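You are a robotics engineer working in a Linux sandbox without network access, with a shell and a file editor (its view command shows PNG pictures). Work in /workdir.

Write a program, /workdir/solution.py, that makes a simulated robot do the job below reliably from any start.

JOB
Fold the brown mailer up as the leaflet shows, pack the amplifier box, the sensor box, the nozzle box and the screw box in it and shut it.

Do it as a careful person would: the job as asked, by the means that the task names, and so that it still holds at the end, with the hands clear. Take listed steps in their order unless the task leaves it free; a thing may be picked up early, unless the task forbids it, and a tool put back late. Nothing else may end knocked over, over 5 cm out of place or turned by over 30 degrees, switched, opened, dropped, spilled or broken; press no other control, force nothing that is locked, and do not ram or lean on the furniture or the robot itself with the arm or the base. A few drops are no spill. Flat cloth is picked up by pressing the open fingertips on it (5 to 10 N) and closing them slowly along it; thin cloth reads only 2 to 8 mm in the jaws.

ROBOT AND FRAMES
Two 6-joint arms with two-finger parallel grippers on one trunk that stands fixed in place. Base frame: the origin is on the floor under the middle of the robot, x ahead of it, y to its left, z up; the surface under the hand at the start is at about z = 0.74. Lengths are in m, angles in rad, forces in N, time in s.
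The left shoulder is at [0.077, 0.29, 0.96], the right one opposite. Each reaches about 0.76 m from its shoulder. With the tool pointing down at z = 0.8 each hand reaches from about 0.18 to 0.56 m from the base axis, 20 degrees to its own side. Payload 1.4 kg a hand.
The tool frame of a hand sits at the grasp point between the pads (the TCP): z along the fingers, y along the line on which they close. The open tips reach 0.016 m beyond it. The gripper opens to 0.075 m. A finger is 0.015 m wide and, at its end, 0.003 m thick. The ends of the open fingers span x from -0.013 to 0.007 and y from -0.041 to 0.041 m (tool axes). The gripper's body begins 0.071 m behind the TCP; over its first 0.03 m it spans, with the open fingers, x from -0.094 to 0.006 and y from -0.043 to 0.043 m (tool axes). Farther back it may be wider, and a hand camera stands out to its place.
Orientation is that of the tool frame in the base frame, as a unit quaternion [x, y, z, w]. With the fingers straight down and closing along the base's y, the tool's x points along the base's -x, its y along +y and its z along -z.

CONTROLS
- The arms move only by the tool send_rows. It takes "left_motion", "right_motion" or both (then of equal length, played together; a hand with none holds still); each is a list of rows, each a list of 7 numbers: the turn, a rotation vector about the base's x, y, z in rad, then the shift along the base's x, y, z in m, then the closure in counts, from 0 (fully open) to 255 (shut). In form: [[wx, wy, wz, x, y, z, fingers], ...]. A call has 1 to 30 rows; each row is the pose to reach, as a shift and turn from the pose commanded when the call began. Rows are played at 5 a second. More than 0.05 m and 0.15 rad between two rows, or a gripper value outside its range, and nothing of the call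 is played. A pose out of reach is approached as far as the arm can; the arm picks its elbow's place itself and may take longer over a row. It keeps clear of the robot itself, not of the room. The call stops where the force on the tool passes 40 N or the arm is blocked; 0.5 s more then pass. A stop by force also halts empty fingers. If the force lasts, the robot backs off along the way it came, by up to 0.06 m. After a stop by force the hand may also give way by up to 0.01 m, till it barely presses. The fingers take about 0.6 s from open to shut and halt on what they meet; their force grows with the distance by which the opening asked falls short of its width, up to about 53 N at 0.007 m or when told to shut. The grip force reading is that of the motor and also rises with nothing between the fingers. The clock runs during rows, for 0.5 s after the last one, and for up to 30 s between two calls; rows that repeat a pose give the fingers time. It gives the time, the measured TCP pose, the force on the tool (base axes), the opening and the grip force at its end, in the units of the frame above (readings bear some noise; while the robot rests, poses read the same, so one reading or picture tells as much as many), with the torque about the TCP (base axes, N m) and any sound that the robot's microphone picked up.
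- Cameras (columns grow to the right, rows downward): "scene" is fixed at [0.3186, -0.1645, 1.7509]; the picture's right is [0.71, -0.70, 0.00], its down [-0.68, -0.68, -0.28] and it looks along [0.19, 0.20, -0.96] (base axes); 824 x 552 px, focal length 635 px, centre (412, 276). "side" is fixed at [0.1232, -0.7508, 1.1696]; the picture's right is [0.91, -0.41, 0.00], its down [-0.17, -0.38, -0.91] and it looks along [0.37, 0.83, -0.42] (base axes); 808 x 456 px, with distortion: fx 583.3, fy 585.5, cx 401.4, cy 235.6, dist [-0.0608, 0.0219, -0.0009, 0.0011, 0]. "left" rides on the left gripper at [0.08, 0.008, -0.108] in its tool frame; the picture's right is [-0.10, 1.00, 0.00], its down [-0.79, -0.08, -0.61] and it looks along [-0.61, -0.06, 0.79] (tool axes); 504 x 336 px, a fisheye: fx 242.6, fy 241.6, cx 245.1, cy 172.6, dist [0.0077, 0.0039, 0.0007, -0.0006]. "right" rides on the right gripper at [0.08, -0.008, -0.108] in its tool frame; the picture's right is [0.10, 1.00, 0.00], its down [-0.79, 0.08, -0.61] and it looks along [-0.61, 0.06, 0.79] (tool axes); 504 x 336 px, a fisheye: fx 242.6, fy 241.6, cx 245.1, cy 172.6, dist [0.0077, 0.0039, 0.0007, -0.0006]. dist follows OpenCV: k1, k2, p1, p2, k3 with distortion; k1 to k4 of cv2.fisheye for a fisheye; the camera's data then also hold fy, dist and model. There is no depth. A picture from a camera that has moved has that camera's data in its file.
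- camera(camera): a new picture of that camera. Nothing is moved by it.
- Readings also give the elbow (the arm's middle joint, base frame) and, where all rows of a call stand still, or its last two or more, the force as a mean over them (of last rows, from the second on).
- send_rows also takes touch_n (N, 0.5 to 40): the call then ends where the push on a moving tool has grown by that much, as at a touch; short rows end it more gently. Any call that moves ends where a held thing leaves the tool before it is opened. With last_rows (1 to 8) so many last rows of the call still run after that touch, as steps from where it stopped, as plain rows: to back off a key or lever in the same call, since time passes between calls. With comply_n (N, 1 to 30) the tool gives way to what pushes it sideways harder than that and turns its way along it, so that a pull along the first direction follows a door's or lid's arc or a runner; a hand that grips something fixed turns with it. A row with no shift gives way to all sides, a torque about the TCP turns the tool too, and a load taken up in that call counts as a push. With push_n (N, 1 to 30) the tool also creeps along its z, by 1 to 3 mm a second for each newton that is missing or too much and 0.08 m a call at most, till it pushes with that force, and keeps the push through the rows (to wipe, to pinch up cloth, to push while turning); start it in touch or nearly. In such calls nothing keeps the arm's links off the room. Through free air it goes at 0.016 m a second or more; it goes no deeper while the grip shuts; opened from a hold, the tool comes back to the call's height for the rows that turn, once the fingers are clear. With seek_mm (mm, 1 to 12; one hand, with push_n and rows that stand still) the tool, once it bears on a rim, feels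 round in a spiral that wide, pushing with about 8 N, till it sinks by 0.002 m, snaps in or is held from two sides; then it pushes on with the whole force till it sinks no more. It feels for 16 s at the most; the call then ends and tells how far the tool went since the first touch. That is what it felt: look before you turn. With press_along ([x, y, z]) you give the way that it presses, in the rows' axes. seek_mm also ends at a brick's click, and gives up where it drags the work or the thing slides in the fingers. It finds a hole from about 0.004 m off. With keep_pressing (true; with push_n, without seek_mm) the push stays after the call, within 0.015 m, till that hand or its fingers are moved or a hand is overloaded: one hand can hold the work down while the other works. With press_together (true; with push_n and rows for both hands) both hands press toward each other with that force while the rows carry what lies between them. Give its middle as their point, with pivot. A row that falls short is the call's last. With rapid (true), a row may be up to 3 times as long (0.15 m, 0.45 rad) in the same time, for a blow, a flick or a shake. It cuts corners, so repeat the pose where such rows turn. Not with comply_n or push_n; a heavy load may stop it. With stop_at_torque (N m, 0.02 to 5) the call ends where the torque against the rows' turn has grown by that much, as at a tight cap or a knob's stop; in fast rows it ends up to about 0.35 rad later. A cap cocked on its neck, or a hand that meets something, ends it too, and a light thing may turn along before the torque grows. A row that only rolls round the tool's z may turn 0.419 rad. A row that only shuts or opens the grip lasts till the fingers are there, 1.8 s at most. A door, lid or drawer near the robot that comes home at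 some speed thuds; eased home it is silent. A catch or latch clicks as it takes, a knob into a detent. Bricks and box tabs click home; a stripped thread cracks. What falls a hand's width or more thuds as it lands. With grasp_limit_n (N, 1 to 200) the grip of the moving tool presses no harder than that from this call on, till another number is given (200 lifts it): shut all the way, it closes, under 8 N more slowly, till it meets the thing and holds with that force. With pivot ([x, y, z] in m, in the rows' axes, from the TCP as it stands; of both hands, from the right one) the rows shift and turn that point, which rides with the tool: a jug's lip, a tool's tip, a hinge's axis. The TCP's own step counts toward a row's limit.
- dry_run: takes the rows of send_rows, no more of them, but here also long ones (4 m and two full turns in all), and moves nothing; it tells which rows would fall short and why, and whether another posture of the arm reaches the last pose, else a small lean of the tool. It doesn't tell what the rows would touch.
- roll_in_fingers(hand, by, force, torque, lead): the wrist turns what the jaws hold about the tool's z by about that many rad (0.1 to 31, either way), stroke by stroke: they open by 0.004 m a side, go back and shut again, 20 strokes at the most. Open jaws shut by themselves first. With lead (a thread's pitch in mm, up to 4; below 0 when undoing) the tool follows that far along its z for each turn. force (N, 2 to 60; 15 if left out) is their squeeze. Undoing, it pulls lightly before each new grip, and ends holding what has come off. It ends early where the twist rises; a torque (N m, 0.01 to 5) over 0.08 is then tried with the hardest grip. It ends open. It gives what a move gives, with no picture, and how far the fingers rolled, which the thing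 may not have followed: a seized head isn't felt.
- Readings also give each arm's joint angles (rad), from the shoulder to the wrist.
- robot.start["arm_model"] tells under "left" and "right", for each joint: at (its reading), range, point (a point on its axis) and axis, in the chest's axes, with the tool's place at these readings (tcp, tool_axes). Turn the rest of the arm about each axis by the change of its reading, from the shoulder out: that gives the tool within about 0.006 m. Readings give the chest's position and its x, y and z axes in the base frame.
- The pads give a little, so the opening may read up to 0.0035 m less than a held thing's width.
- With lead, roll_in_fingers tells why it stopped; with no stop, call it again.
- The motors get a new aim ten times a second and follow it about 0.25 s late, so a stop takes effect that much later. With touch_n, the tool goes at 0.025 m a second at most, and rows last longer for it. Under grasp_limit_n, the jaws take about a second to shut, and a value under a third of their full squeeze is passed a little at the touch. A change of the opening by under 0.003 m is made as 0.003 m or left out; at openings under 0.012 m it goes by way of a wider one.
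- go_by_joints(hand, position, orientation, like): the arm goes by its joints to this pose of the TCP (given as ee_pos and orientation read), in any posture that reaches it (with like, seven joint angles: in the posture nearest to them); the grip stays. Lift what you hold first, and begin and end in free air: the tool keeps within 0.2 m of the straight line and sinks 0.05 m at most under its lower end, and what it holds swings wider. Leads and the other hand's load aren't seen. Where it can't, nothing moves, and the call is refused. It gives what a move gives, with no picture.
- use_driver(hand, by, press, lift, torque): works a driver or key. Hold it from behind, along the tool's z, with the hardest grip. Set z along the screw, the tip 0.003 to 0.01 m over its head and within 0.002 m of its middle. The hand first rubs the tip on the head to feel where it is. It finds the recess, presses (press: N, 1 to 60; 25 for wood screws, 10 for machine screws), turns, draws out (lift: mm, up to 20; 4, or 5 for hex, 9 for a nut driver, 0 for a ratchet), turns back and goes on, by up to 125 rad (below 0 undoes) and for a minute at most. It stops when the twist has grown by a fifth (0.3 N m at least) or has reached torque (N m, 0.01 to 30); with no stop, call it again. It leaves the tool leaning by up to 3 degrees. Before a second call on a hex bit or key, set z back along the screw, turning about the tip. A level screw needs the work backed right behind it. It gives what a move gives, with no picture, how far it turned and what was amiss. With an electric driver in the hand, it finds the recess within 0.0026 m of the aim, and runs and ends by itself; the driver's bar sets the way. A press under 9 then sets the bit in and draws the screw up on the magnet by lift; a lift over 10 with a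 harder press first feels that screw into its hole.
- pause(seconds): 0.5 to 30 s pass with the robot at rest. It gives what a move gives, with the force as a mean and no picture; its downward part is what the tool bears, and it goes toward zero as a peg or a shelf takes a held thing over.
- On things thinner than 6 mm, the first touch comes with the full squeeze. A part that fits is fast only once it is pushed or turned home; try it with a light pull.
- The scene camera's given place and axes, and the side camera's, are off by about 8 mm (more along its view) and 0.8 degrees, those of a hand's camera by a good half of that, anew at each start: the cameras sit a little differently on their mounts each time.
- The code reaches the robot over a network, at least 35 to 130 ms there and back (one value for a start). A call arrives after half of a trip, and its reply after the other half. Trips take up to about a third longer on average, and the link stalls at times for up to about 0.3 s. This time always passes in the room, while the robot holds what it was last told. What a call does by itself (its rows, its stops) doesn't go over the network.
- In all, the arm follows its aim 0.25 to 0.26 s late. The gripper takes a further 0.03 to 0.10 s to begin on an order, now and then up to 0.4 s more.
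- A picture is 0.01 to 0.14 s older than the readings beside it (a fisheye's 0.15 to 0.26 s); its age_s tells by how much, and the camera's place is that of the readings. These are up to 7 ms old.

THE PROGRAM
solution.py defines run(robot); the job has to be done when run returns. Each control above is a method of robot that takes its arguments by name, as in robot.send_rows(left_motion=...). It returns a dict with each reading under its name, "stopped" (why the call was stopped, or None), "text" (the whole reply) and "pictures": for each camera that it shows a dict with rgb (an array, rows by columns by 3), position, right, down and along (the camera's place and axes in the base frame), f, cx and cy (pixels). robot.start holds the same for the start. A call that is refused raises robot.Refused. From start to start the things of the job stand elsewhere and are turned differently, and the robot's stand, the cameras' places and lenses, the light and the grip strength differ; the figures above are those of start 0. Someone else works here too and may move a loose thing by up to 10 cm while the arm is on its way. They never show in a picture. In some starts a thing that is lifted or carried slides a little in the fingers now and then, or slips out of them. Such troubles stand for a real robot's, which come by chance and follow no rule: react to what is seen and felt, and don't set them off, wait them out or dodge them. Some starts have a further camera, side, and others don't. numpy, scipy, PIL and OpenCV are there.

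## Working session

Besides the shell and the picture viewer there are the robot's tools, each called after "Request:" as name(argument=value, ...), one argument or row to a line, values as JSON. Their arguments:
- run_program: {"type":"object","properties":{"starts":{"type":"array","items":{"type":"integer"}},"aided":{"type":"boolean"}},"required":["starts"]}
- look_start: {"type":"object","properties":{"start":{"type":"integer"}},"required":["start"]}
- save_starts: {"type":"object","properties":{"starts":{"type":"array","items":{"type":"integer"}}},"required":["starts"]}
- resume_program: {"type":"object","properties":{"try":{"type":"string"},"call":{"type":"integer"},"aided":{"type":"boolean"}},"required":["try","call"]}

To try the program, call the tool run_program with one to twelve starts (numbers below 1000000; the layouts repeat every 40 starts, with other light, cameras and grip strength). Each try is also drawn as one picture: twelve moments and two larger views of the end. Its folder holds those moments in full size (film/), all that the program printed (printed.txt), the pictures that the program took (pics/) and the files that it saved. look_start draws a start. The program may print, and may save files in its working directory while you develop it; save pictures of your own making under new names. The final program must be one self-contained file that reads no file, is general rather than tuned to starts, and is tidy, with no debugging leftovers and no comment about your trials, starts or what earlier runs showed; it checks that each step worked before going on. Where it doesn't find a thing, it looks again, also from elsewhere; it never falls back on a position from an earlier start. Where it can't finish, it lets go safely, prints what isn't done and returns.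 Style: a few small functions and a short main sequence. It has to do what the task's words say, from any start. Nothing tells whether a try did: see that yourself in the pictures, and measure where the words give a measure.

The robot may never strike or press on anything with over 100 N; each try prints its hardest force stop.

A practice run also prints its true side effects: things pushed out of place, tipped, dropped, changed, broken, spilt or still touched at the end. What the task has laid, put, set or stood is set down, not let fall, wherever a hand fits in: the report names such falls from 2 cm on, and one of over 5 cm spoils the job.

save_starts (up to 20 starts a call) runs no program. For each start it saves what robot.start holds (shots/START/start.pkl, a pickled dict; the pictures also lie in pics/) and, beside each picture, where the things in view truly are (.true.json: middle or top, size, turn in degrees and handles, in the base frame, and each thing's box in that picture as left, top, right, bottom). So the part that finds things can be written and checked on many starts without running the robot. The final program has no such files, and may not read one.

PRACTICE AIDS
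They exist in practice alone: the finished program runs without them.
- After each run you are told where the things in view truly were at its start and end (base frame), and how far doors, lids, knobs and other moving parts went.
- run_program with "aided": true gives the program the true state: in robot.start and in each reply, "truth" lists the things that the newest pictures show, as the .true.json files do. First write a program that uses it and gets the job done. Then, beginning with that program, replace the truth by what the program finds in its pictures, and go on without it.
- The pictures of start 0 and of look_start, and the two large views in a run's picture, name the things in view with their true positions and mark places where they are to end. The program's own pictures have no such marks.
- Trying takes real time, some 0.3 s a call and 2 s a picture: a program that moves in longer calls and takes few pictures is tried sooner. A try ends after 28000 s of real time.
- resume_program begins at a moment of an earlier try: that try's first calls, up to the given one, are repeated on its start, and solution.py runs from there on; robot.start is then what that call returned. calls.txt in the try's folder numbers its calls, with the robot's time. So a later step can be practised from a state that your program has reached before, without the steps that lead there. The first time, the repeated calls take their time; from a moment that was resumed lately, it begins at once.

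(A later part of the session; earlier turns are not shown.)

```bash
cd /workdir && cat src/d_calib.py src/e_model.py src/f_look.py
```

```text
# ---------------------------------------------------------------- calibration

APEX = np.array([0.0045, 0.0025, 0.0])
ERROR_SIZES = np.repeat([0.008, 0.012, 0.045, 0.003, 0.014, 0.005, 0.001], [1, 2, 3, 3, 2, 3, 3])
# The hand's yaw, lean and its bearing, then its place from the blank's middle in mm.
LOOKS = [(75, 50, -90, 20, 260, 130), (60, 60, -90, -50, 240, 110), (85, 55, -60, -10, 180, 90),
         (70, 55, -60, -120, 60, 90), (50, 25, -30, -60, -80, 140), (55, 20, 0, 60, -60, 90),
         (75, 5, 90, 100, -60, 80), (-45, 20, 0, -110, -80, 140), (-90, 25, 0, 30, 120, 110),
         (-90, 25, -150, -10, 130, 100), (-45, 55, -90, 30, 110, 180), (-40, 20, -30, 80, 140, 90),
         (-30, 10, 60, 100, 190, 180), (-65, 50, -30, -80, 240, 170)]


def rest_pose(arm):
    return pose(attitude(), [0.16, 0.5 * arm.side, 0.95])


def park(hands, *arms):
    """Lift the hands and take them aside, out of the cameras' way."""
    arms = arms or hands.both
    hands.travel({arm: [at_least(arm.goal, 0.18), rest_pose(arm)] for arm in arms})


def leave(hands, arm):
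    """Take a hand that has held the work out by the way that was noted for it."""
    way, arm.way_out = arm.way_out, []
    hands.move({arm: way}, speed=0.15)


def draw_back(hands):
    """Let go and take the hands out of the work along their fingers, the one that holds it down last."""
    for arm in sorted(hands.both, key=lambda arm: len(arm.way_out)):
        arm.bearing = FINGERTIPS
        if arm.way_out:
            with suppress(Stopped):
                leave(hands, arm)
        elif arm.goal[2, 3] < TABLE + 0.3 and gap(arm.goal, rest_pose(arm))[0] > 0.1:
            opening = min(OPEN, arm.width + 0.02 * (arm.opening < arm.width - MM))
            for step in ((SLACK, opening), above(back_off(arm.goal, 70), 15)):
                with suppress(Stopped):
                    hands.move({arm: [step]}, grasp_limit_n=200)


def attempt(hands, step, *arguments):
    """Do a step and take the hands aside. Returns whether it went through."""
    try:
        step(hands, *arguments)
    except Failed as trouble:
        print('TROUBLE', step, repr(trouble)[:150])
        dbg(hands, 'trouble', ('scene',))
        draw_back(hands)
        return False
    finally:
        park(hands)
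    return True


def find_apex(views, guess):
    """The pixel of a fingertip's point, which stays dark in all of a hand's pictures."""
    grey = np.median([v.grey for v in views], 0)
    column, row = np.int32(guess)
    patch = cv2.resize(grey[row - 16:row + 20, column - 16:column + 16], None, fx=8, fy=8,
                       interpolation=cv2.INTER_CUBIC)
    dark = patch < (np.percentile(patch, 4) + np.percentile(patch, 70)) / 2
    _, labels, stats, _ = cv2.connectedComponentsWithStats(np.uint8(dark))
    rows, columns = np.nonzero(labels == 1 + stats[1:, cv2.CC_STAT_AREA].argmax())
    top = rows < rows.min() + 12
    return np.array([column - 16 + (columns[top].mean() + 0.5) / 8, row - 16 + rows.min() / 8])


def fit_lens(views, nominal):
    """The hand camera's true pose on the hand, from where it sees the open fingertips."""
    tips = np.array([APEX * [1, s, 1] + [0, s * OPEN / 2, 0] for s in (-1, 1)])
    seen = np.array([find_apex(views, p) for p in views[0].project(tips, nominal)])
    fit = least_squares(lambda x: np.r_[(views[0].project(tips, nudge(nominal, x)) - seen).ravel() / 0.3,
                                        x[:3] / 0.004, x[3:] / 0.003], np.zeros(6))
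    return nudge(nominal, fit.x)


def reach_margin(arm, T):
    """How far the nearest joint stays from its stop; below zero out of reach or too near the robot's stand."""
    q, miss = arm.solve(T, arm.home)
    bulges = apply(T, MM * np.array([(98, 0, -150), (98, 0, -116), (-44, 0, -215), (-94, 0, -100)]))
    if miss > MM or ((bulges[:, 0] < 0.195) & (bulges[:, 2] < 0.92)).any():
        return -1.0
    return min(np.min(q - arm.offset - arm.limits[:, 0]), np.min(arm.limits[:, 1] - q + arm.offset))


def look_poses(arm, blank):
    """Varied poses from which the hand's camera sees the blank."""
    for yaw, lean, toward, dx, dy, height in LOOKS:
        place = np.array([min(blank[0, 3], 0.42), blank[1, 3], TABLE]) + MM * np.array([dx, dy * arm.side, height])
        poses = (pose(attitude(yaw * arm.side, lean, toward * arm.side), place + back * np.array([-0.5, arm.side, 0]))
                 for back in np.arange(0, 0.13, 0.02))
        yield from islice((T for T in poses if reach_margin(arm, T) > 0.08), 1)


def survey(hands, arm, blank):
    """Look at the blank from many postures, and learn the joints' friction and the camera's place.
    Returns the joint readings and the view for each posture."""
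    shots, lags = [], []
    friction, arm.friction = arm.friction, np.zeros(6)
    for T in look_poses(arm, blank):
        with suppress(Failed):
            hands.jump(arm, T)
            hands.pause()
            shots.append((arm.joints, View(hands.picture(arm.name))))
            lags.append(arm.goal_joints - arm.offset - arm.joints)
            nominal = inverse(arm.reading) @ shots[-1][1].given
    if len(shots) < 4:
        raise Failed(f"the {arm.name} hand cannot look at the mailer")
    arm.friction = 0.9 * (friction + 2 * np.median(np.abs(lags), 0)) / 3
    arm.lens = arm.mount = fit_lens([view for _, view in shots], nominal)
    hands.jump(arm, rest_pose(arm))
    return shots


def sightings(arm, shots, blank):
    """The joint readings and the camera's pose in the blank's frame, for each view that shows it well."""
    found = []
    for joints, view in shots:
        camera = inverse(blank) @ arm.forward(joints + arm.offset) @ arm.lens
        camera, _ = fit_outline(view, camera, slide, 3, (30, 18))
        camera, agree = fit_outline(view, camera, nudge, 6, (14, 8, 4, 3, 2))
        if agree > 90:
            found.append((joints, camera))
    return found


def fit_arms(seen, blank):
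    """Fit the blank's pose and both arms' errors to the sightings: the joints' offsets, a shift and
    a tilt of the shoulder, and the camera's seat. The shoulder makes up for most of the wrist's error."""
    def errors(arm, e):
        tilt = turn([*e[9:11], 0])
        base = pose(tilt, arm.points[1] - tilt @ arm.points[1] + e[6:9] + [0.235 * e[3], 0, 0])
        return e[:6] + [0.45 * e[4], 0, 0, 0, 0, 0], base, pose(turn(e[11:14]), e[14:]) @ arm.mount

    def residuals(x):
        place = flat(*x[:3])
        out = [(x[:3] - start) / [0.012, 0.012, 0.014]]
        for arm, e in zip(seen, x[3:].reshape(2, -1)):
            offset, base, lens = errors(arm, e)
            out.append(e / ERROR_SIZES)
            for joints, camera in seen[arm]:
                hand, told = place @ camera @ inverse(lens), base @ arm.chain(joints + offset)[0]
                out += [(hand[:3, 3] - told[:3, 3]) / 0.0012, turn_of(hand[:3, :3] @ told[:3, :3].T) / 0.005]
        return np.concatenate(out)

    start = np.r_[blank[:2, 3], yaw_of(blank)]
    x = least_squares(residuals, np.r_[start, 0 * ERROR_SIZES, 0 * ERROR_SIZES], loss="soft_l1", f_scale=2).x
    for arm, e in zip(seen, x[3:].reshape(2, -1)):
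        told = arm.goal_joints - arm.offset
        arm.offset, arm.base, arm.lens = errors(arm, e)
        arm.goal_joints = told + arm.offset
        arm.goal = arm.forward(arm.goal_joints)
    return flat(*x[:3])


def see_blank(hands):
    """A view from the scene camera and the flat blank's pose in it."""
    for back in (0, 0.04, 0.08):
        for arm in hands.both:
            hands.jump(arm, shifted(rest_pose(arm), [-back, back * arm.side, 0]))
        scene = View(hands.picture("scene"))
        blank = find_blank(scene)
        if blank is not None:
            return scene, blank
    raise Failed("the flat mailer was not found")


def calibrate(hands):
    """Use the blank as a target to correct the arms and the scene camera.
    Returns the scene camera's view and the blank's pose."""
    _, blank = see_blank(hands)
    for _ in range(3):
        shots = {arm: survey(hands, arm, blank) for arm in hands.both}
        before, (scene, blank) = blank, see_blank(hands)
        if np.greater(gap(before, blank), [0.002, 0.01]).any():
            continue
        true_blank = blank
        for _ in range(3):
            seen = {arm: sightings(arm, shots[arm], true_blank) for arm in hands.both}
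            true_blank = fit_arms(seen, blank)
        dbg_shots(hands, seen, shots, blank, true_blank)
        if min(map(len, seen.values())) >= 5:
            scene.T = true_blank @ fit_outline(scene, inverse(blank) @ scene.T, nudge, 6, (4, 3, 2))[0]
            return scene, true_blank
    raise Failed("the flat mailer was not seen well enough")
# ---------------------------------------------------------------- the mailer's panels

def mirrored(half):
    return half + [(u, -v) for u, v in reversed(half)]


def panel_table():
    """Each panel's parent, a point of its crease, its outward direction and its outline, in mm."""
    panels = {
        "floor": (None, (0, 0), (1, 0), mirrored([(-54, 93.2), (54, 93.2)])),
        "front": ("floor", (-54, 0), (-1, 0), mirrored([(-101.5, 0.1), (-104, 6.5), (-111.7, 9.5), (-111.7, 90), (-54, 90)])),
        "back": ("floor", (54, 0), (1, 0), mirrored([(54, 90), (112, 90)])),
        "lid": ("back", (112, 0), (1, 0), mirrored([(112, 82), (217, 82)])),
        "flap": ("lid", (217, 0), (1, 0), mirrored([(217, 78.5), (250, 78.5), (263.5, 73), (270, 58)]))}
    ear = [(57, 90), (57, 136), (61, 140.5), (94, 140.5), (108, 116), (110, 90)]
    for name, parent, hinge, outline in (
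            ("front ear", "front", 90, [(-u, v) for u, v in ear]),
            ("back ear", "back", 90, ear),
            ("wing", "lid", 82, [(114.5, 82), (117, 94), (122, 104), (131, 114), (143, 123), (159, 132),
                                 (194, 132), (209.5, 84.5), (209.5, 82)]),
            ("outer", "floor", 93.2, [(-55.3, 93.2), (-55.3, 151.3), (55.3, 151.3), (55.3, 93.2)]),
            ("top", "outer", 151.3, [(-51.5, 151.3), (-51.5, 158.1), (51.5, 158.1), (51.5, 151.3)]),
            ("inner", "top", 158.1, [(-51.3, 158.1), (-48.8, 214.5), (48.8, 214.5), (51.3, 158.1)])):
        for side in (1, -1):
            panels[name, side] = (parent if parent in panels else (parent, side), (0, side * hinge), (0, side),
                                  [(u, side * v) for u, v in outline])
    return panels


PANELS = panel_table()
CORNERS = {name: MM * np.array([(u, v, z) for u, v in panel[3] for z in (0, 3)]) for name, panel in PANELS.items()}


@lru_cache(maxsize=1000)
def crease(name, degrees):
    _, point, (du, dv), _ = PANELS[name]
    return about(np.r_[point, 1.5] * MM, [dv, -du, 0], np.radians(degrees))


class Mailer:
    """Where the mailer lies and how far each crease is bent, in degrees."""

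    def __init__(self, place, angles=None):
        self.place, self.angles = place, {name: 0.0 for name in PANELS} | (angles or {})

    def bent(self, angles):
        return Mailer(self.place, self.angles | angles)

    def frame(self, name):
        """What takes a panel's points from where they lie in the flat blank to where they are."""
        parent = PANELS[name][0]
        return self.frame(parent) @ crease(name, self.angles[name]) if parent else self.place

    def solids(self):
        return [apply(self.frame(name), corners) for name, corners in CORNERS.items()]

    def point(self, name, u, v, z=0):
        return apply(self.frame(name), MM * np.array([u, v, z]))

    def outward(self, name):
        return self.frame(name)[:3, :2] @ PANELS[name][2]

    def normal(self, name):
        """The way a panel moves as it is folded."""
        return self.frame(name)[:3, 2]


# ---------------------------------------------------------------- finding things

SIZES = {"amplifier": (84, 36), "sensor": (56, 38), "nozzle": (72, 28), "screw": (46, 34)}
COLOURS = {"amplifier": (175, 172, 168), "nozzle": (190, 155, 55), "screw": (50, 110, 65), "sensor": (45, 80, 145)}
GREY, BROWN, LABEL, PRINT = (118, 122, 128), (115, 88, 60), (190, 188, 184), (150, 148, 145)
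BOX_HEIGHT = 0.018
POSTURES = LABEL_UP, ON_SIDE, LABEL_DOWN = range(3)
TABLE_SIZE = np.array([0.445, 0.85])
SQUARE = np.array([(1, 1), (1, -1), (-1, -1), (-1, 1)]) / 2


def radius(name):
    return MM * np.hypot(*SIZES[name]) / 2


def box_picture(name, posture, ground, yaw, slant, cell):
    """How a box looks in a plan at the height of its top, in which all else appears shifted along a slant."""
    length, width = MM * np.array(SIZES[name])
    half = int((radius(name) + 0.004) / cell)
    picture = np.full((4 * (2 * half + 1),) * 2 + (3,), ground, np.uint8)
    width, height = (BOX_HEIGHT, width) if posture == ON_SIDE else (width, BOX_HEIGHT)
    top, label, text = (SQUARE * (length, width) * share @ turn([0, 0, yaw])[:2, :2].T + (BOX_HEIGHT - height) * slant
                        for share in (1, 0.84, (0.7, 0.58)))
    faces = [(np.r_[top, top + height * slant], 0.65 * np.array(COLOURS[name])), (top, COLOURS[name])]
    for corners, colour in faces + [(label, LABEL), (text, PRINT)] * (posture == LABEL_UP):
        hull = cv2.convexHull(np.int32(16 * (4 * (corners[:, ::-1] / cell + half) + 1.5)))
        cv2.fillConvexPoly(picture, hull, tuple(map(float, colour)), shift=4)
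    return cv2.resize(picture, None, fx=0.25, fy=0.25, interpolation=cv2.INTER_AREA).astype(np.float32)


def tints(rgb):
    """Brightness and two colour differences, on a scale on which the light only adds a constant."""
    return np.log(cv2.GaussianBlur(rgb, (0, 0), 0.7) + 8) @ np.float32([[0.3, 0.7, -0.6], [0.3, 0, 1.2], [0.3, -0.7, -0.6]])


def box_plan(view, table, xs, ys):
    """A plan at the height of the boxes' tops, made plain where the picture does not show the table."""
    plan, shown = (view.plan(image, xs, ys, TABLE + BOX_HEIGHT) for image in (view.rgb, np.ones_like(view.grey)))
    x, y, z = view.T[:3, 3]
    (near, right), (_, left) = table
    stretch = (z - TABLE) / (z - TABLE - BOX_HEIGHT)
    shown *= np.outer(x + stretch * (xs - x) > near + 0.005, np.abs(y + stretch * (ys - y) - (left + right) / 2) < (left - right) / 2 - 0.005)
    return tints(np.float32(np.where(shown[..., None] > 0.99, plan, np.median(plan[shown >= shown.max()], 0))))


def match_box(view, table, name, posture, ground, low, high, cell, yaws):
    """The pose in a rectangle of the table at which the picture looks most like a box, and how much so."""
    border = radius(name) + 0.005
    xs, ys = (np.arange(a - border, b + border, cell) for a, b in zip(low, high))
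    plan, sight = box_plan(view, table, xs, ys), view.T[:3, 3] - np.r_[np.add(low, high) / 2, TABLE]
    best = -1, None
    for yaw in yaws:
        picture = box_picture(name, posture, ground, yaw, sight[:2] / sight[2], cell)
        near = cv2.dilate(np.uint8((picture != ground).any(2)), np.ones((2 * round(0.004 / cell) + 1,) * 2))
        scores = cv2.matchTemplate(plan, tints(picture), cv2.TM_CCOEFF_NORMED, mask=near if ground == BROWN else None)
        _, score, _, (j, i) = cv2.minMaxLoc(np.nan_to_num(scores, posinf=0))
        if score > best[0]:
            best = score, flat(xs[i + len(picture) // 2], ys[j + len(picture) // 2], yaw)
    return best


def find_box(view, table, name, low, high, ground=GREY, postures=POSTURES):
    """How well a box is seen, and its pose. One that has slipped out of the fingers may lie in any posture."""
    best = -1, None
    for posture in postures:
        if best[0] < 0.72:
            match = partial(match_box, view, table, name, posture, ground)
            _, box = match(low, high, 0.003, np.radians(np.arange(0, 180, 10)))
            score, box = match(box[:2, 3] - 0.005, box[:2, 3] + 0.005, MM, yaw_of(box) + np.radians(np.arange(-12, 13, 1.5)))
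            best = max(best, (score - 0.15 * (posture != LABEL_UP), box), key=lambda found: found[0])
    return best


def rises(grey):
    """How much a plan's brightness rises at each of its rows."""
    rise = np.clip(np.log(grey[4:] + 4) - np.log(grey[:-4] + 4), -0.5, 0.5)
    return np.pad((rise * (grey[4:] * grey[:-4] > 0)).mean(1), 2)


def find_table(grey, view, blank):
    """The table's part before the leaflet, as its near right and its far left corner."""
    cell, (x, y) = 0.002, blank[:2, 3]
    deep, wide = np.int32(np.round(TABLE_SIZE / cell))
    xs = x + np.arange(-0.3, TABLE_SIZE[0], cell)
    edge, foot = (rises(view.plan(grey, xs, y + np.arange(-half, half, cell))) for half in (0.38, 0.15))
    near = xs[np.argmax(edge[:-deep] + 0.3 * foot[deep:])]
    ys = y + np.arange(-0.6, 0.6, cell)
    sides = rises(view.plan(grey, near + np.arange(0.03, 0.55, cell), ys).T)
    right = ys[np.argmax(sides[:-wide] - sides[wide:])]
    return np.array([near, right]), np.array([near, right]) + TABLE_SIZE


def work_places(table, blank):
    """Where the mailer is folded: first with its lid to one side, then with it away from the robot."""
    (near, right), (_, left) = table
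    side = np.sign(blank[1, 0])
    y = np.clip([-0.06 * side, 0], right + 0.25, left - 0.25)
    return flat(np.clip(near + 0.19, 0.39, 0.44), y[0], side * np.pi / 2), flat(max(0.39, near + 0.1), y[1], 0)


def cover(view, solids, zoom=1):
    """The pixels that these convex solids hide."""
    mask = np.zeros(np.multiply(view.grey.shape, zoom), np.uint8)
    pixels = np.int32(16 * np.clip(zoom * view.project(np.concatenate(solids)) - 0.5, -5000, 5000))
    for corners in np.split(pixels, np.cumsum([len(solid) for solid in solids])[:-1]):
        cv2.fillConvexPoly(mask, cv2.convexHull(corners), 1, shift=4)
    return mask


def filled(card):
    """Count what is enclosed by card as card."""
    outlines, _ = cv2.findContours(np.uint8(card > 0), cv2.RETR_EXTERNAL, cv2.CHAIN_APPROX_SIMPLE)
    inside = cv2.drawContours(np.zeros(card.shape, np.uint8), outlines, -1, 1, cv2.FILLED)
    return np.where(cv2.erode(inside, np.ones((5, 5))), 1, card)


def fit_mailer(view, card, expected, first):
    """Shift, turn and bend the expected mailer till it covers the card in the picture and nothing else.
    Returns how well it does so, and the mailer."""
    ears = [name for name in PANELS if "ear" in name[0]]
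    names = ["back", "lid"] + ears
    names += [name for name in PANELS if name not in names and name != "floor"]
    if expected.angles["inner", 1] == expected.angles["inner", -1] == 90:
        names = ["back", "lid", "flap", ("wing", 1), ("wing", -1)]
    cost = np.array([1, 1, 2] + [0.3 if name in ears else {"lid": 1.5, "back": 10}.get(name, 4) for name in names])
    moves = list(np.eye(len(cost)))
    moves.insert(5, moves[3] - moves[4])
    card = cv2.resize(card, None, fx=2, fy=2)

    def shape(x):
        return Mailer(expected.place @ pose(turn([0, 0, x[2] / 150]), [x[0] * MM, x[1] * MM, 0]),
                      expected.angles | {name: expected.angles[name] + by for name, by in zip(names, x[3:])})

    def score(x):
        solids = shape(x).solids()
        if min(solid[:, 2].min() for solid in solids) < TABLE - 0.0015:
            return -np.inf
        mask = cover(view, solids, 2)
        return cv2.mean(card, mask)[0] * cv2.countNonZero(mask) / 4 - cost @ np.abs(x)

    x = np.zeros(len(cost))
    best = score(x)
    for count, steps in (first, (10, (12, 6, 3, 1.5)), (None, (6, 3, 1.5, 0.7))):
        for step in steps:
            before = -np.inf
            while best > before + 3:
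                before = best
                for move, by in product(moves[:count], (step, -step)):
                    while (new := score(x + by * move)) > best:
                        x, best = x + by * move, new
    return best, shape(x)


def search_mailer(view, card, place, shapes):
    """The best fit among these shapes and the share of the card that it explains. The search widens as
    long as that share is small. The first shape is the likeliest."""
    far, area, fits = (64, 32, 16, 8, 4, 2), max(1.0, card[card > 0].sum()), []
    searches = [(0, (6, (4, 2)), 0.95), (0, (3, far), 0.95), (0, (2, far[:4]), 0.88)]
    for yaw, first, enough in searches + [(yaw, (3, far), 0.88) for yaw in (40, -40, 80, -80)]:
        for angles in shapes:
            score, mailer = fit_mailer(view, card, Mailer(turned(place, yaw), angles), first)
            fits.append((score / area + 0.005 * (angles is shapes[0]), mailer))
        share, mailer = max(fits, key=lambda fit: fit[0])
        if share > enough:
            break
    return share, mailer


def card_between(view, table, card):
    """For each pixel 1 where it is as brown as card and -1 where it is as grey as the table."""
    return np.float32(np.clip(4 * (view.brown - (table + card) / 2) / (card - table), -1, 1))


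class Eye:
    """The calibrated scene camera, and what it has learnt of the room from its first picture."""

    def __init__(self, hands, view, blank):
        self.hands, self.T = hands, view.T
        self.table = low, high = find_table(view.grey * self.free(view), view, blank)
        self.places = work_places(self.table, blank)
        corners = (low + high + [0.2, 0]) / 2 + SQUARE * (high - low + [0.17, -0.03])
        top = cover(view, [np.c_[corners, np.full(4, TABLE)]]) > 0
        card = cover(view, Mailer(blank).solids())
        self.brown = np.median(view.brown[top & (card == 0)]), np.median(view.brown[card > 0])
        self.dark = np.where(top, -1.0, 0.5) * np.median(view.grey[card > 0])
        drawings = np.uint8(self.card(view) > -0.3) > cv2.dilate(card, np.ones((7, 7)))
        self.plain = 1 - cv2.dilate(np.uint8(drawings), np.ones((3, 3)))

    def free(self, view):
        return 1 - cover(view, [solid for arm in self.hands.both for solid in arm.solids()])

    def card(self, view):
        return np.float32(np.clip((view.grey - self.dark) / 15, -1, card_between(view, *self.brown)))

    def view(self, arm=None):
        if arm:
            self.hands.pause()
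            return View(self.hands.picture(arm.name), arm.true_pose() @ arm.lens)
        return View(self.hands.picture("scene"), self.T)

    def side_look(self, arm, place):
        """A slanting view from a hand's camera, and where it shows card against the table."""
        T = pose(attitude(-90 * arm.side, 27, -90 * arm.side), place[:3, 3] + [0, 0.17 * arm.side, 0.185])
        self.hands.travel({arm: [(T, OPEN)]})
        view = self.view(arm)
        park(self.hands, arm)
        low, high = self.table
        top = cover(view, [np.array(list(product(*np.linspace(low + 0.01, high - 0.01, 12).T, [TABLE])))]) > 0
        top &= view.grey > 0.35 * np.median(view.grey[top])
        table = np.median(view.brown[top])
        return view, top * card_between(view, table, max(table + 0.08, np.percentile(view.brown[top], 97)))

    def mailer(self, place, *shapes, from_side=False):
        """The mailer as it lies now, sought from this place. The hands' cameras look for it if the
        scene camera fails, or if the lid's height matters and cannot be told from above."""
        for arm in (None, *self.hands.both):
            if arm:
                view, card = self.side_look(arm, place)
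            else:
                view = self.view()
                card = self.card(view) * self.plain * self.free(view)
            share, mailer = search_mailer(view, filled(card), place, shapes)
            dbg_look(self, view, card, place, shapes, share, mailer, arm)
            if share > 0.78 and (arm or not from_side or mailer.angles["lid"] < -5):
                return mailer
        raise Failed("the mailer does not look as it should")

    def boxes(self, names, least=0.6):
        """Where these boxes are on the table. The hands' cameras look for what the scene camera misses."""
        found, (low, high) = {}, self.table
        for x, arm in [(None, None), *product((0.29, 0.45), self.hands.both)]:
            if arm:
                self.hands.travel({arm: [pose(attitude(0, 5, 0), [x, 0.25 * arm.side, 1.0])]})
            view = self.view(arm)
            if arm:
                park(self.hands, arm)
            matches = {name: find_box(view, self.table, name, low, high + [0.1, 0], GREY, POSTURES if name in names else [LABEL_UP])
                       for name in SIZES.keys() - found.keys()}
            for name, (score, box) in sorted(matches.items(), key=lambda match: -match[1][0]):
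                print('   box', name, '%.2f' % score, box[:2, 3] / MM)
                if score > least and all(gap(box, other)[0] > 0.025 for other in found.values()):
                    found[name] = box
            if found.keys() >= set(names):
                break
        return {name: found[name] for name in names if name in found}

    def packed(self, mailer, name):
        middle, reach = mailer.place[:2, 3], np.array([0.04, 0.07])
        score, box = find_box(self.view(), self.table, name, middle - reach, middle + reach, BROWN, [LABEL_UP])
        print('   packed', name, '%.2f' % score, apply(inverse(mailer.place), box[:3, 3]) / MM)
        return score > 0.62
```

```bash
cd /workdir && cat src/g_fold.py src/h_sides.py
```

```text
# ---------------------------------------------------------------- folding

DOWN = np.array([0, 0, -1.0])


def at(frame, x, y, z, yaw=0, lean=0, toward=0, pad=0.0):
    """A hand's pose in a frame, in mm and degrees. With pad, the place is that of the point so
    far along the closing line, as a rule one fingertip."""
    return frame @ pose(attitude(yaw, lean, toward), MM * np.array([x, y, z])) @ pose(p=[0, -pad * MM, 0])


def along(frame, *force):
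    return frame[:3, :3] @ np.array(force, float)


def turned(frame, degrees):
    return frame @ pose(turn([0, 0, np.radians(degrees)]))


def above(T, height):
    return shifted(T, [0, 0, height * MM])


def at_least(T, height):
    """A pose, raised if it is less than this high over the table."""
    return shifted(T, [0, 0, max(0.0, TABLE + height - T[2, 3])])


def landing(T):
    """The last centimetre of a way down, in steps short enough for a soft touch."""
    return [above(T, height) for height in (14, 11, 8, 5, 2.5, 0)]


def edge_lift(hands, arm, R, shapes, panel, spot, hinge, squeeze, opening=OPEN, speed=0.07, presses=(4, 6, 9)):
    """Bear on a flat panel's edge with the open hand's outer pad and carry it up through these shapes.
    If the finger rides over the edge, it tries again and presses harder on the table."""
    def hand(shape, out=0.0):
        return pose(R, shape.point(panel, *spot) + out * MM * shape.outward(panel) - R[:, 1] * arm.side * opening / 2)

    first, inward = shapes[0], -shapes[0].outward(panel)
    rise = [(hand(shape, -2), squeeze * unit((hinge - shape.point(panel, *spot)) * [1, 1, 0.6])) for shape in shapes[1:]]
    for press in presses:
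        follow(hands, {arm: [(above(hand(first, 7), 50), opening, SLACK), *landing(hand(first, 7)), press * DOWN, hand(first, 7),
                             (hand(first), 0.6 * squeeze * inward + press * DOWN), hand(first),
                             (hand(first, -2), squeeze * inward + (press - 1) * DOWN)]})
        print('   edge', press, (arm.true_pose() - arm.goal)[:3, 3] @ inward / MM)
        if (arm.true_pose() - arm.goal)[:3, 3] @ inward < 0.016:
            break
    hands.move({arm: rise + [SLACK, hand(shapes[3], 25)]}, speed=speed)


def follow(hands, paths, speed=0.07):
    """Go to the paths' beginnings briskly and follow them with care."""
    hands.travel({arm: path[:1] for arm, path in paths.items()})
    hands.move({arm: path[1:] for arm, path in paths.items()}, speed=speed)


def keep_up(hands, arm, steps, push, least, most):
    """Take the fingers through steps against a crease, each a pose, an opening and the pushed panel's frame.
    The joints are soft, so the push, counted in that frame, is adjusted till the fingers keep up."""
    for T, opening, frame in steps:
        for _ in range(4):
            hands.move({arm: [(T, opening, along(frame, *push))]}, speed=0.07)
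            lag = (T - arm.true_pose())[:3, 3] @ frame[:3, :3]
            print('   keep', np.array(push), lag / MM)
            push, before = np.clip(push + 180 * lag, least, most), push
            if np.linalg.norm(push - before) < 1:
                break
        check(lag[2] < 0.015, "the card does not give way")


def tip_in(mailer, arm):
    """Where the fingertips are in the mailer's frame, in mm."""
    return apply(inverse(mailer.place), arm.true_pose()[:3, 3]) / MM


def check_pinch(arm):
    check(0.001 < arm.width < 0.006, "the card is not between the fingers")


def press_path(T, push):
    return [(above(T, 70), SHUT), *landing(T), push]


def drag(hands, points, places, force=7):
    """Press each hand's shut fingers on a point of the mailer and take it through these places."""
    paths = {}
    for arm, point in points.items():
        R = attitude(-90 * arm.side, 20, -90 * arm.side)
        track = [pose(R, apply(place, np.r_[point, CARD + MM])) for place in places]
        down = np.array([0, 0, -force])
        paths[arm] = press_path(track[0], down)
        paths[arm] += [(B, down + 0.55 * force * unit(B[:3, 3] - A[:3, 3])) for A, B in zip(track, track[1:])]
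        paths[arm] += [track[-1], down, SLACK, above(track[-1], 70)]
    follow(hands, paths, 0.08)


SPOTS = MM * np.array([(u, side * v) for u, v in ((-83, 115), (83, 115), (0, 135), (0, 180), (175, 105), (240, 50))
                       for side in (1, -1)])


def stroke(hands, start, goal, near):
    """Drag the flat blank from one place toward another. The fingers hold best on small panels
    far from the middle."""
    places = [between(start, goal, t) for t in np.linspace(0, 1, 7)]
    tracks = np.array([apply(place, np.c_[SPOTS, np.zeros(len(SPOTS))]) for place in places])
    beyond = np.maximum(0, near - tracks[..., 0].min(0)) + np.maximum(0, tracks[..., 0].max(0) - 0.56)
    drag(hands, {arm: SPOTS[np.argmax((arm.side * tracks[..., 1]).min(0) - 10 * beyond)] for arm in hands.both}, places)


def touch(shape, panel, spot, R, force=0, drag=0):
    """A waypoint on which shut fingers push a panel on, sliding toward its crease if there is drag."""
    return pose(R, shape.point(panel, *spot)), force * (shape.normal(panel) - drag * shape.outward(panel))


def back_off(T, by):
    return T @ pose(p=[0, 0, -by * MM])


# ---------------------------------------------------------------- back and front wall, lid to one side

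# The wall's angle, the hand's lean, its push and the share of that which goes into friction.
FLATTEN = [(140, 27, 13, 0.45), (147, 22, 22, 0.45)]
EASE = [(138, 27, 6, 0.45), (125, 35, 2, 0.45), (105, 45, 0, 0), (80, 55, 0, 0), (55, 58, 0, 0)]


def lid_and_front_hand(hands, mailer):
    return (hands.left, hands.right) if mailer.place[1, 0] > 0 else (hands.right, hands.left)


def facing(mailer, yaw, lean, toward):
    """A hand's attitude, counted from the mailer's axis that points away from the robot."""
    return turned(mailer.place, -90 * np.sign(mailer.place[1, 0]))[:3, :3] @ attitude(yaw, lean, toward)


def inward(mailer, arm, lean):
    return facing(mailer, 0, lean, -90 * arm.side)


def wall_arc(mailer, arm, wall, spot, rows):
    return [touch(mailer.bent({wall: angle}), wall, spot, inward(mailer, arm, lean), force, drag)
            for angle, lean, force, drag in rows]


def push_round(hands, mailer, arm, wall, spot, angles):
    """Push a wall round its crease."""
    shapes = {angle: mailer.bent({wall: angle}) for angle in angles}
    steps = [(pose(inward(mailer, arm, np.interp(angle, [85, 135], [60, 45])), shape.point(wall, *spot)), SHUT, shape.frame(wall))
             for angle, shape in shapes.items()]
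    keep_up(hands, arm, steps, (0, 0, 2), (-5, 0, 0), (5, 0, 15))


def flatten_wall(hands, mailer, arm, wall, spot):
    """Press a wall down and keep it there till its crease has set."""
    hands.move({arm: wall_arc(mailer, arm, wall, spot, FLATTEN)}, speed=0.04)
    hands.pause(20)
    dbg(hands, 'flat')
    hands.move({arm: wall_arc(mailer, arm, wall, spot, EASE)}, speed=0.07)
    hands.move({arm: [back_off(arm.goal, 60), shifted(back_off(arm.goal, 60), [0, 0.12 * arm.side, 0])]}, speed=0.15)


def swing_lid(hands, mailer, arm):
    """Raise the tuck flap's edge off the table, take the flap and swing the lid and back wall up by it."""
    shapes = [mailer.bent({"back": min(0.3 * a, 5), "lid": a - min(0.3 * a, 5), "flap": min(0.3 * a, 7)})
              for a in (0, 3, 7, 12, 18, 24, 30, 36, 40)]
    edge_lift(hands, arm, inward(mailer, arm, 7), shapes, "flap", (270, 0), mailer.point("back", 54, 0, 1.5), 10.5, speed=0.1)
    dbg(hands, 'lifted')
    R = inward(mailer, arm, 60)
    ready, under = (pose(R, mailer.point("floor", u, 0, 6) - arm.side * R[:, 1] * 0.0275) for u in (290, 242))
    hands.move({arm: [(above(ready, 45), 0.055), above(ready, 15)]})
    hands.move({arm: [ready, under]}, speed=0.04)

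    def swung(back, lid, force=1):
        shape = mailer.bent({"back": back, "lid": lid})
        return (pose(inward(mailer, arm, max(18, 90 - back - lid)), shape.point("flap", 237, 0, 1.5)),
                force * (3 * shape.normal("flap") + 2 * shape.outward("flap")))

    hands.move({arm: [(swung(8, 12)[0], 0.015), SHUT, swung(10, 14, 0), swung(25, 15), swung(45, 15), swung(75, 12)]}, speed=0.1)
    dbg(hands, 'swung')
    check_pinch(arm)
    hands.move({arm: [swung(45, 12, 0), 0.05, back_off(swung(45, 12)[0], 70)]})


def bend_lid_back(hands, mailer, arm):
    """While the back wall is held down, push the lid up and back, so that it will stand clear of the opening."""
    R = inward(mailer, arm, 58)
    path = [touch(mailer.bent({"back": 138, "lid": angle}), "lid", (207, 0), R, force)
            for angle, force in ((10, 0), (-15, 0), (-40, -2.5))]
    hands.move({arm: [SLACK, back_off(arm.goal, 90), *path]})
    hands.pause(10)
    dbg(hands, 'lid back')
    hands.move({arm: [(back_off(arm.goal, 170), SLACK)]})


def fold_back(hands, mailer):
    arm, holder = lid_and_front_hand(hands, mailer)
    lying, mailer = mailer.angles["back"] < 18, Mailer(mailer.place)
    hold = pose(inward(mailer, holder, 58), mailer.point("floor", -10, 0, 4))
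    follow(hands, {holder: press_path(hold, along(mailer.place, 5, 0, -15))})
    if lying:
        swing_lid(hands, mailer, arm)
    way_under = [wall_arc(mailer, arm, "back", (u, 0), [(angle, lean, 0, 0)])[0][0]
                 for u, angle, lean in ((304, 25, 50), (224, 10, 60), (109, 28, 60))]
    follow(hands, {arm: [(way_under[0], SHUT), *way_under[1:]]}, 0.15)
    push_round(hands, mailer, arm, "back", (104, 0), range(40, 131, 15))
    hands.move({arm: wall_arc(mailer, arm, "back", (104, 0), [(138, 30, 15, 0.45)])})
    dbg(hands, '138')
    bend_lid_back(hands, mailer, holder)
    flatten_wall(hands, mailer, arm, "back", (104, 0))


def under_front(mailer, arm, *places):
    """The way of a finger through these distances from the front wall's crease and angles over the table."""
    return [wall_arc(mailer, arm, "front", (-54 - radius, 30 * arm.side), [(angle, 60, 0, 0)])[0] for radius, angle in places]


def prop_front(hands, mailer, lifter, arm):
    """Lift the mailer by its tuck flap and lower it with its front wall on a finger."""
    slope = 90 - mailer.angles["back"] - mailer.angles["lid"]
    grip = pose(turn(mailer.place[:3, 1] * np.radians(slope)) @ facing(mailer, 0, 10, 0), mailer.point("flap", 240, 0, 1.5))
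    down = shifted(grip, along(mailer.place, -0.018, 0, 0.004))
    hands.travel({lifter: [(above(back_off(grip, 50), 20), OPEN)], arm: [(*under_front(mailer, arm, (110, 25))[0], SHUT)]})
    hands.move({lifter: [grip, SHUT, grip]})
    check_pinch(lifter)
    try:
        hands.move({lifter: [above(grip, 25), above(down, 80)]})
        dbg(hands, 'lifted')
        hands.move({arm: under_front(mailer, arm, (85, 7), (32, 16))}, speed=0.06)
    finally:
        hands.move({lifter: [down, 0.03, OPEN, back_off(down, 60)]})
    dbg(hands, 'propped')


def hold_inside(hands, mailer, arm, u):
    """Press on the floor, from above the lid."""
    T, middle = (pose(facing(mailer, 0, 34, 0), mailer.point("floor", at_u, 10 * arm.side, 4)) for at_u in (u, 0))
    hands.travel({arm: [(above(middle, 230), SHUT), above(middle, 90), above(T, 34)]})
    hands.move({arm: [above(T, 28), above(T, 23), above(T, 18), *landing(T), 17 * DOWN]}, speed=0.07)
    dbg(hands, 'held')


def start_front(hands, mailer):
    """Bend the front wall so far that it stays half up. This needs the floor held close to it."""
    holder, arm = lid_and_front_hand(hands, mailer)
    prop_front(hands, Mailer(mailer.place, {name: mailer.angles[name] for name in ("back", "lid")}), holder, arm)
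    mailer = Mailer(shifted(mailer.place, along(mailer.place, 0.006, 0, 0)))
    hold_inside(hands, mailer, holder, -20)
    push_round(hands, mailer, arm, "front", (-97, 30 * arm.side), range(20, 81, 15))
    dbg(hands, 'half')
    hands.move({arm: under_front(mailer, arm, (46, 50), (46, 22), (110, 22))})
    hands.move({holder: [SLACK, above(holder.goal, 230)]})


def fold_front(hands, mailer):
    holder, arm = lid_and_front_hand(hands, mailer)
    mailer, spot = Mailer(mailer.place), (-100, 30 * arm.side)
    hold_inside(hands, mailer, holder, 9)
    follow(hands, {arm: [(*under_front(mailer, arm, (110, 22))[0], SHUT), *under_front(mailer, arm, (85, 12), (46, 15))]})
    push_round(hands, mailer, arm, "front", spot, range(40, 131, 15))
    hands.move({arm: wall_arc(mailer, arm, "front", spot, [(139, 44, 13, 0.45)])}, speed=0.07)
    dbg(hands, '139')
    check(tip_in(mailer, arm)[2] > 10, "the finger has slid down the front wall")
    hands.move({holder: [SLACK, above(holder.goal, 230)]})
    flatten_wall(hands, mailer, arm, "front", (-105, 30 * arm.side))


def carry(hands, mailer, place, arm):
    """Lift the mailer by its tuck flap and set it down at this place."""
    def grip(share):
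        shape = Mailer(between(mailer.place, place, share), mailer.angles)
        return shape.frame("flap") @ pose(turn([0, np.radians(87), 0]) @ attitude(-90 * arm.side, 67, -90 * arm.side),
                                          MM * np.array([243, 40 * arm.side, 1.5]))

    hands.travel({arm: [(above(back_off(grip(0), 30), 50), OPEN)]})
    hands.move({arm: [grip(0), SHUT, grip(0)]})
    check_pinch(arm)
    try:
        hands.move({arm: [above(grip(share), 55) for share in (0, 0.33, 0.66, 1)]}, carrying=True)
    finally:
        down = shifted(arm.goal, [0, 0, grip(1)[2, 3] + 0.003 - arm.goal[2, 3]])
        hands.move({arm: [down, 0.03, OPEN, above(back_off(down, 60), 40)]})


# ---------------------------------------------------------------- ears and side walls, lid away from the robot

def astride(mailer, side, inward, forward):
    """The attitude of a hand that comes from one side, with its closing line across the side wall."""
    return mailer.place[:3, :3] @ turn([-side * np.radians(inward), 0, 0]) @ attitude(0, forward, 0)


def aside(mailer, T, side, v=230, z=170):
    """A pose moved out to one side of the mailer and up."""
    u = apply(inverse(mailer.place), T[:3, 3])[0]
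    return pose(T[:3, :3], apply(mailer.place, [u, side * v * MM, z * MM]))


def hold_floor(hands, mailer, arm, opening):
    """Press on the floor with spread fingers, which also keep the front and back wall from leaning in."""
    T = at(mailer.place, 0, 24 * arm.side, 4, -90 * arm.side, 40, -90 * arm.side)
    hands.travel({arm: [(aside(mailer, T, arm.side), SHUT), above(back_off(T, 60), 70), above(T, 25)]})
    arm.way_out = [SLACK, above(T, 8), 0.02, above(back_off(T, 60), 70), aside(mailer, T, arm.side)]
    hands.move({arm: [above(T, 18), opening, *landing(T), 15 * DOWN]}, speed=0.07)


EAR_ARCS = {"front ear": [(-70, 90, 35, 90), (-30, 90, 35, 90), (15, 90, 35, 90), (60, 90, 38, 90), (95, 90, 42, 90),
                          (118, 90, 45, 85), (138, 90, 45, 80)],
            "back ear": [(-72, 0, 58, 90), (-30, 0, 58, 90), (15, 0, 58, 88), (60, 20, 56, 80), (95, 50, 54, 70),
                         (118, 72, 52, 63), (136, 82, 49, 59)]}


def fold_ear(hands, mailer, arm, name):
    side, ear = arm.side, (name, arm.side)
    end = 1 if name == "back ear" else -1
    path = [touch(mailer.bent({ear: angle}), ear, (74 * end, 129 * side),
                  mailer.place[:3, :3] @ attitude(-yaw * side, lean, -toward * side), 2 * (angle > -50))
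            for angle, yaw, lean, toward in EAR_ARCS[name]]
    first, last = shifted(path[0][0], along(mailer.place, 0.014 * end, 0.004 * side, 0)), path[3][0]
    hands.move({arm: [(aside(mailer, first, side, 210, 110), SHUT), aside(mailer, first, side, 170, 40), first]}, speed=0.15)
    hands.move({arm: path}, speed=0.08)
    hands.pause(15)
    hands.move({arm: [(path[-2][0], SLACK), path[-3][0], last]}, speed=0.06)
    hands.move({arm: [aside(mailer, last, side, 150, 45), aside(mailer, last, side, 200, 110)]}, speed=0.15)


def fold_ears(hands, mailer, arm):
    mailer, holder = Mailer(mailer.place, {"front": 82, "back": 82}), hands.other(arm)
    hold_floor(hands, mailer, holder, 0.071)
    for name in EAR_ARCS:
        fold_ear(hands, mailer, arm, name)
    leave(hands, holder)


def right_walls(hands, mailer, arm):
    """Push the front and the back wall up till their ears stand on the floor."""
    side = arm.side
    for wall, end, yaw, lean in (("front", -1, 90, 40), ("back", 1, 0, 68)):
        R = mailer.place[:3, :3] @ attitude(-yaw * side, lean, -90 * side)
        ready, near, home = (touch(mailer.bent({wall: angle}), wall, (90 * end, 76 * side), R, force)
                             for angle, force in ((45, 0), (75, 0), (94, 4)))
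        first = shifted(ready[0], along(mailer.place, 0.005 * end, 0, 0.008))
        hands.move({arm: [(aside(mailer, first, side, 200, 110), SHUT), aside(mailer, first, side, 140, 50), first]}, speed=0.15)
        hands.move({arm: [near, home, home[0], (first, SLACK)]}, speed=0.05)
        hands.move({arm: [aside(mailer, first, side, 140, 50), aside(mailer, first, side, 200, 110)]}, speed=0.15)


def rolled(mailer, side, outer, bend):
    return mailer.bent({("outer", side): outer, ("top", side): bend / 2, ("inner", side): bend / 2})


def lift_side(hands, mailer, arm):
    """Carry the side flap's edge up twice, so that it stays raised."""
    side = arm.side
    for top, squeeze, presses in ((38, 9.5, (4, 6, 9)), (46, 9, (3,))):
        shapes = [rolled(mailer, side, a - min(0.3 * a, 8), 2 * min(0.3 * a, 8)) for a in (0, 4, 9, 15, 22, 30, 38, 46) if a <= top]
        edge_lift(hands, arm, astride(mailer, side, 9, 16), shapes, ("inner", side), (-8, side * 214.5),
                  mailer.point("floor", -8, side * 93, 1.5), squeeze, 0.045, presses=presses)


# The three creases' angles, how far from the last one the upper fingertip pushes, the opening,
# the hand's lean inward and forward, and the push.
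HOOK = [(2, 0, 0, 66, 0, 52, 5, 0), (2, 0, 0, 40, 0, 54, 5, 0), (6, 0, 0, 18, 0, 56, 8, 0), (20, 3, 6, 18, 0, 58, 10, 2),
        (40, 5, 10, 18, 10, 58, 14, 2.5), (65, 5, 10, 18, 35, 58, 18, 3), (88, 8, 10, 18, 45, 58, 22, 4)]
TUCK = [(90, 25, 12, 18, 45, 56, 24, 8), (90, 50, 12, 18, 45, 48, 26, 8.5), (90, 75, 12, 18, 45, 35, 26, 9),
        (90, 95, 15, 19, 45, 22, 26, 9.5), (90, 92, 45, 24, 42, 8, 30, 5.5)]


def side_path(mailer, side, rows):
    path, inner = [], ("inner", side)
    for *angles, reach, opening, lean, forward, force in rows:
        shape = mailer.bent(dict(zip((("outer", side), ("top", side), inner), angles)))
        R = astride(mailer, side, lean, forward)
        tip = shape.point(inner, 0, side * (158 + reach))
        path.append((pose(R, tip + R[:, 1] * side * opening * MM / 2), opening * MM, force * shape.normal(inner)))
    return path


def tuck_side(hands, mailer, arm):
    """Roll the side flap over the ears. If the front or back wall is in its way, the other hand spreads them."""
    path = side_path(mailer, arm.side, HOOK + TUCK)
    first = shifted(path[0][0], along(mailer.place, 0, 0.012 * arm.side, 0))
    hands.travel({arm: [(above(first, 40), SHUT), above(first, 12)]})
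    hands.move({arm: path[:-2]}, speed=0.07)
    for spread in (0.04, 0.054, 0.064):
        hands.move({arm: [path[-3], *path[-3:]], hands.other(arm): [spread]}, speed=0.07)
        dbg(hands, 'tucked', (arm.name,))
        if tip_in(mailer, arm)[2] < 48:
            return
    raise Failed("the inner wall does not go in")


def seat_wall(hands, mailer, arm):
    """Pinch the double wall so lightly that it can still slide, and press on it with the palm
    till its tabs click into the floor."""
    def hand(u, z, forward):
        return pose(astride(mailer, arm.side, 0, forward), apply(mailer.place, MM * np.array([u, 90 * arm.side, z])))

    home, clicks = hand(42, 16, 52), hands.clicks
    hands.move({arm: [(hand(18, 32, 40), 0.042, SLACK), hand(42, 28, 52), hand(42, 19, 52)], hands.other(arm): [0.04]}, speed=0.05)
    arm.bearing = PALM
    hands.move({arm: [0.006, SLACK, SLACK]})
    dbg(hands, 'pinched', (arm.name,))
    for opening in (8.3, 7.5, 8.8, 6.8, 8, 9.3, 6):
        hands.move({arm: [(home, 4 * DOWN), 0.014, home, opening * MM, home, home, 22 * DOWN, *[home] * 6]})
        dbg(hands, 'pressT %.1f' % opening, (arm.name,))
        hands.move({arm: [0.014, home]})
        if hands.clicks > clicks + 1:
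            break
    dbg(hands, 'pressed', (arm.name,))
    hands.move({arm: [(hand(42, 20, 52), SLACK), 0.04, hand(10, 85, 40), aside(mailer, hand(0, 0, 30), arm.side)]})
    arm.bearing = FINGERTIPS


def roll_side(hands, mailer, arm, clicks):
    """Fold one side wall, unless its tabs have been heard since there were so many clicks."""
    if hands.clicks > clicks:
        return
    side, holder, seen, mailer = arm.side, hands.other(arm), mailer.angles, Mailer(mailer.place)
    hold_floor(hands, mailer, holder, 0.04)
    hands.move({holder: [along(mailer.place, 0, 4 * side, -17)]})
    if seen["outer", side] < 28:
        if seen["inner", -side] < 45:
            right_walls(hands, mailer, arm)
        lift_side(hands, mailer, arm)
        dbg(hands, 'lifted', (arm.name,))
    tuck_side(hands, mailer, arm)
    seat_wall(hands, mailer, arm)
    leave(hands, holder)
    check(hands.clicks > clicks, "the tabs have not clicked in")
```

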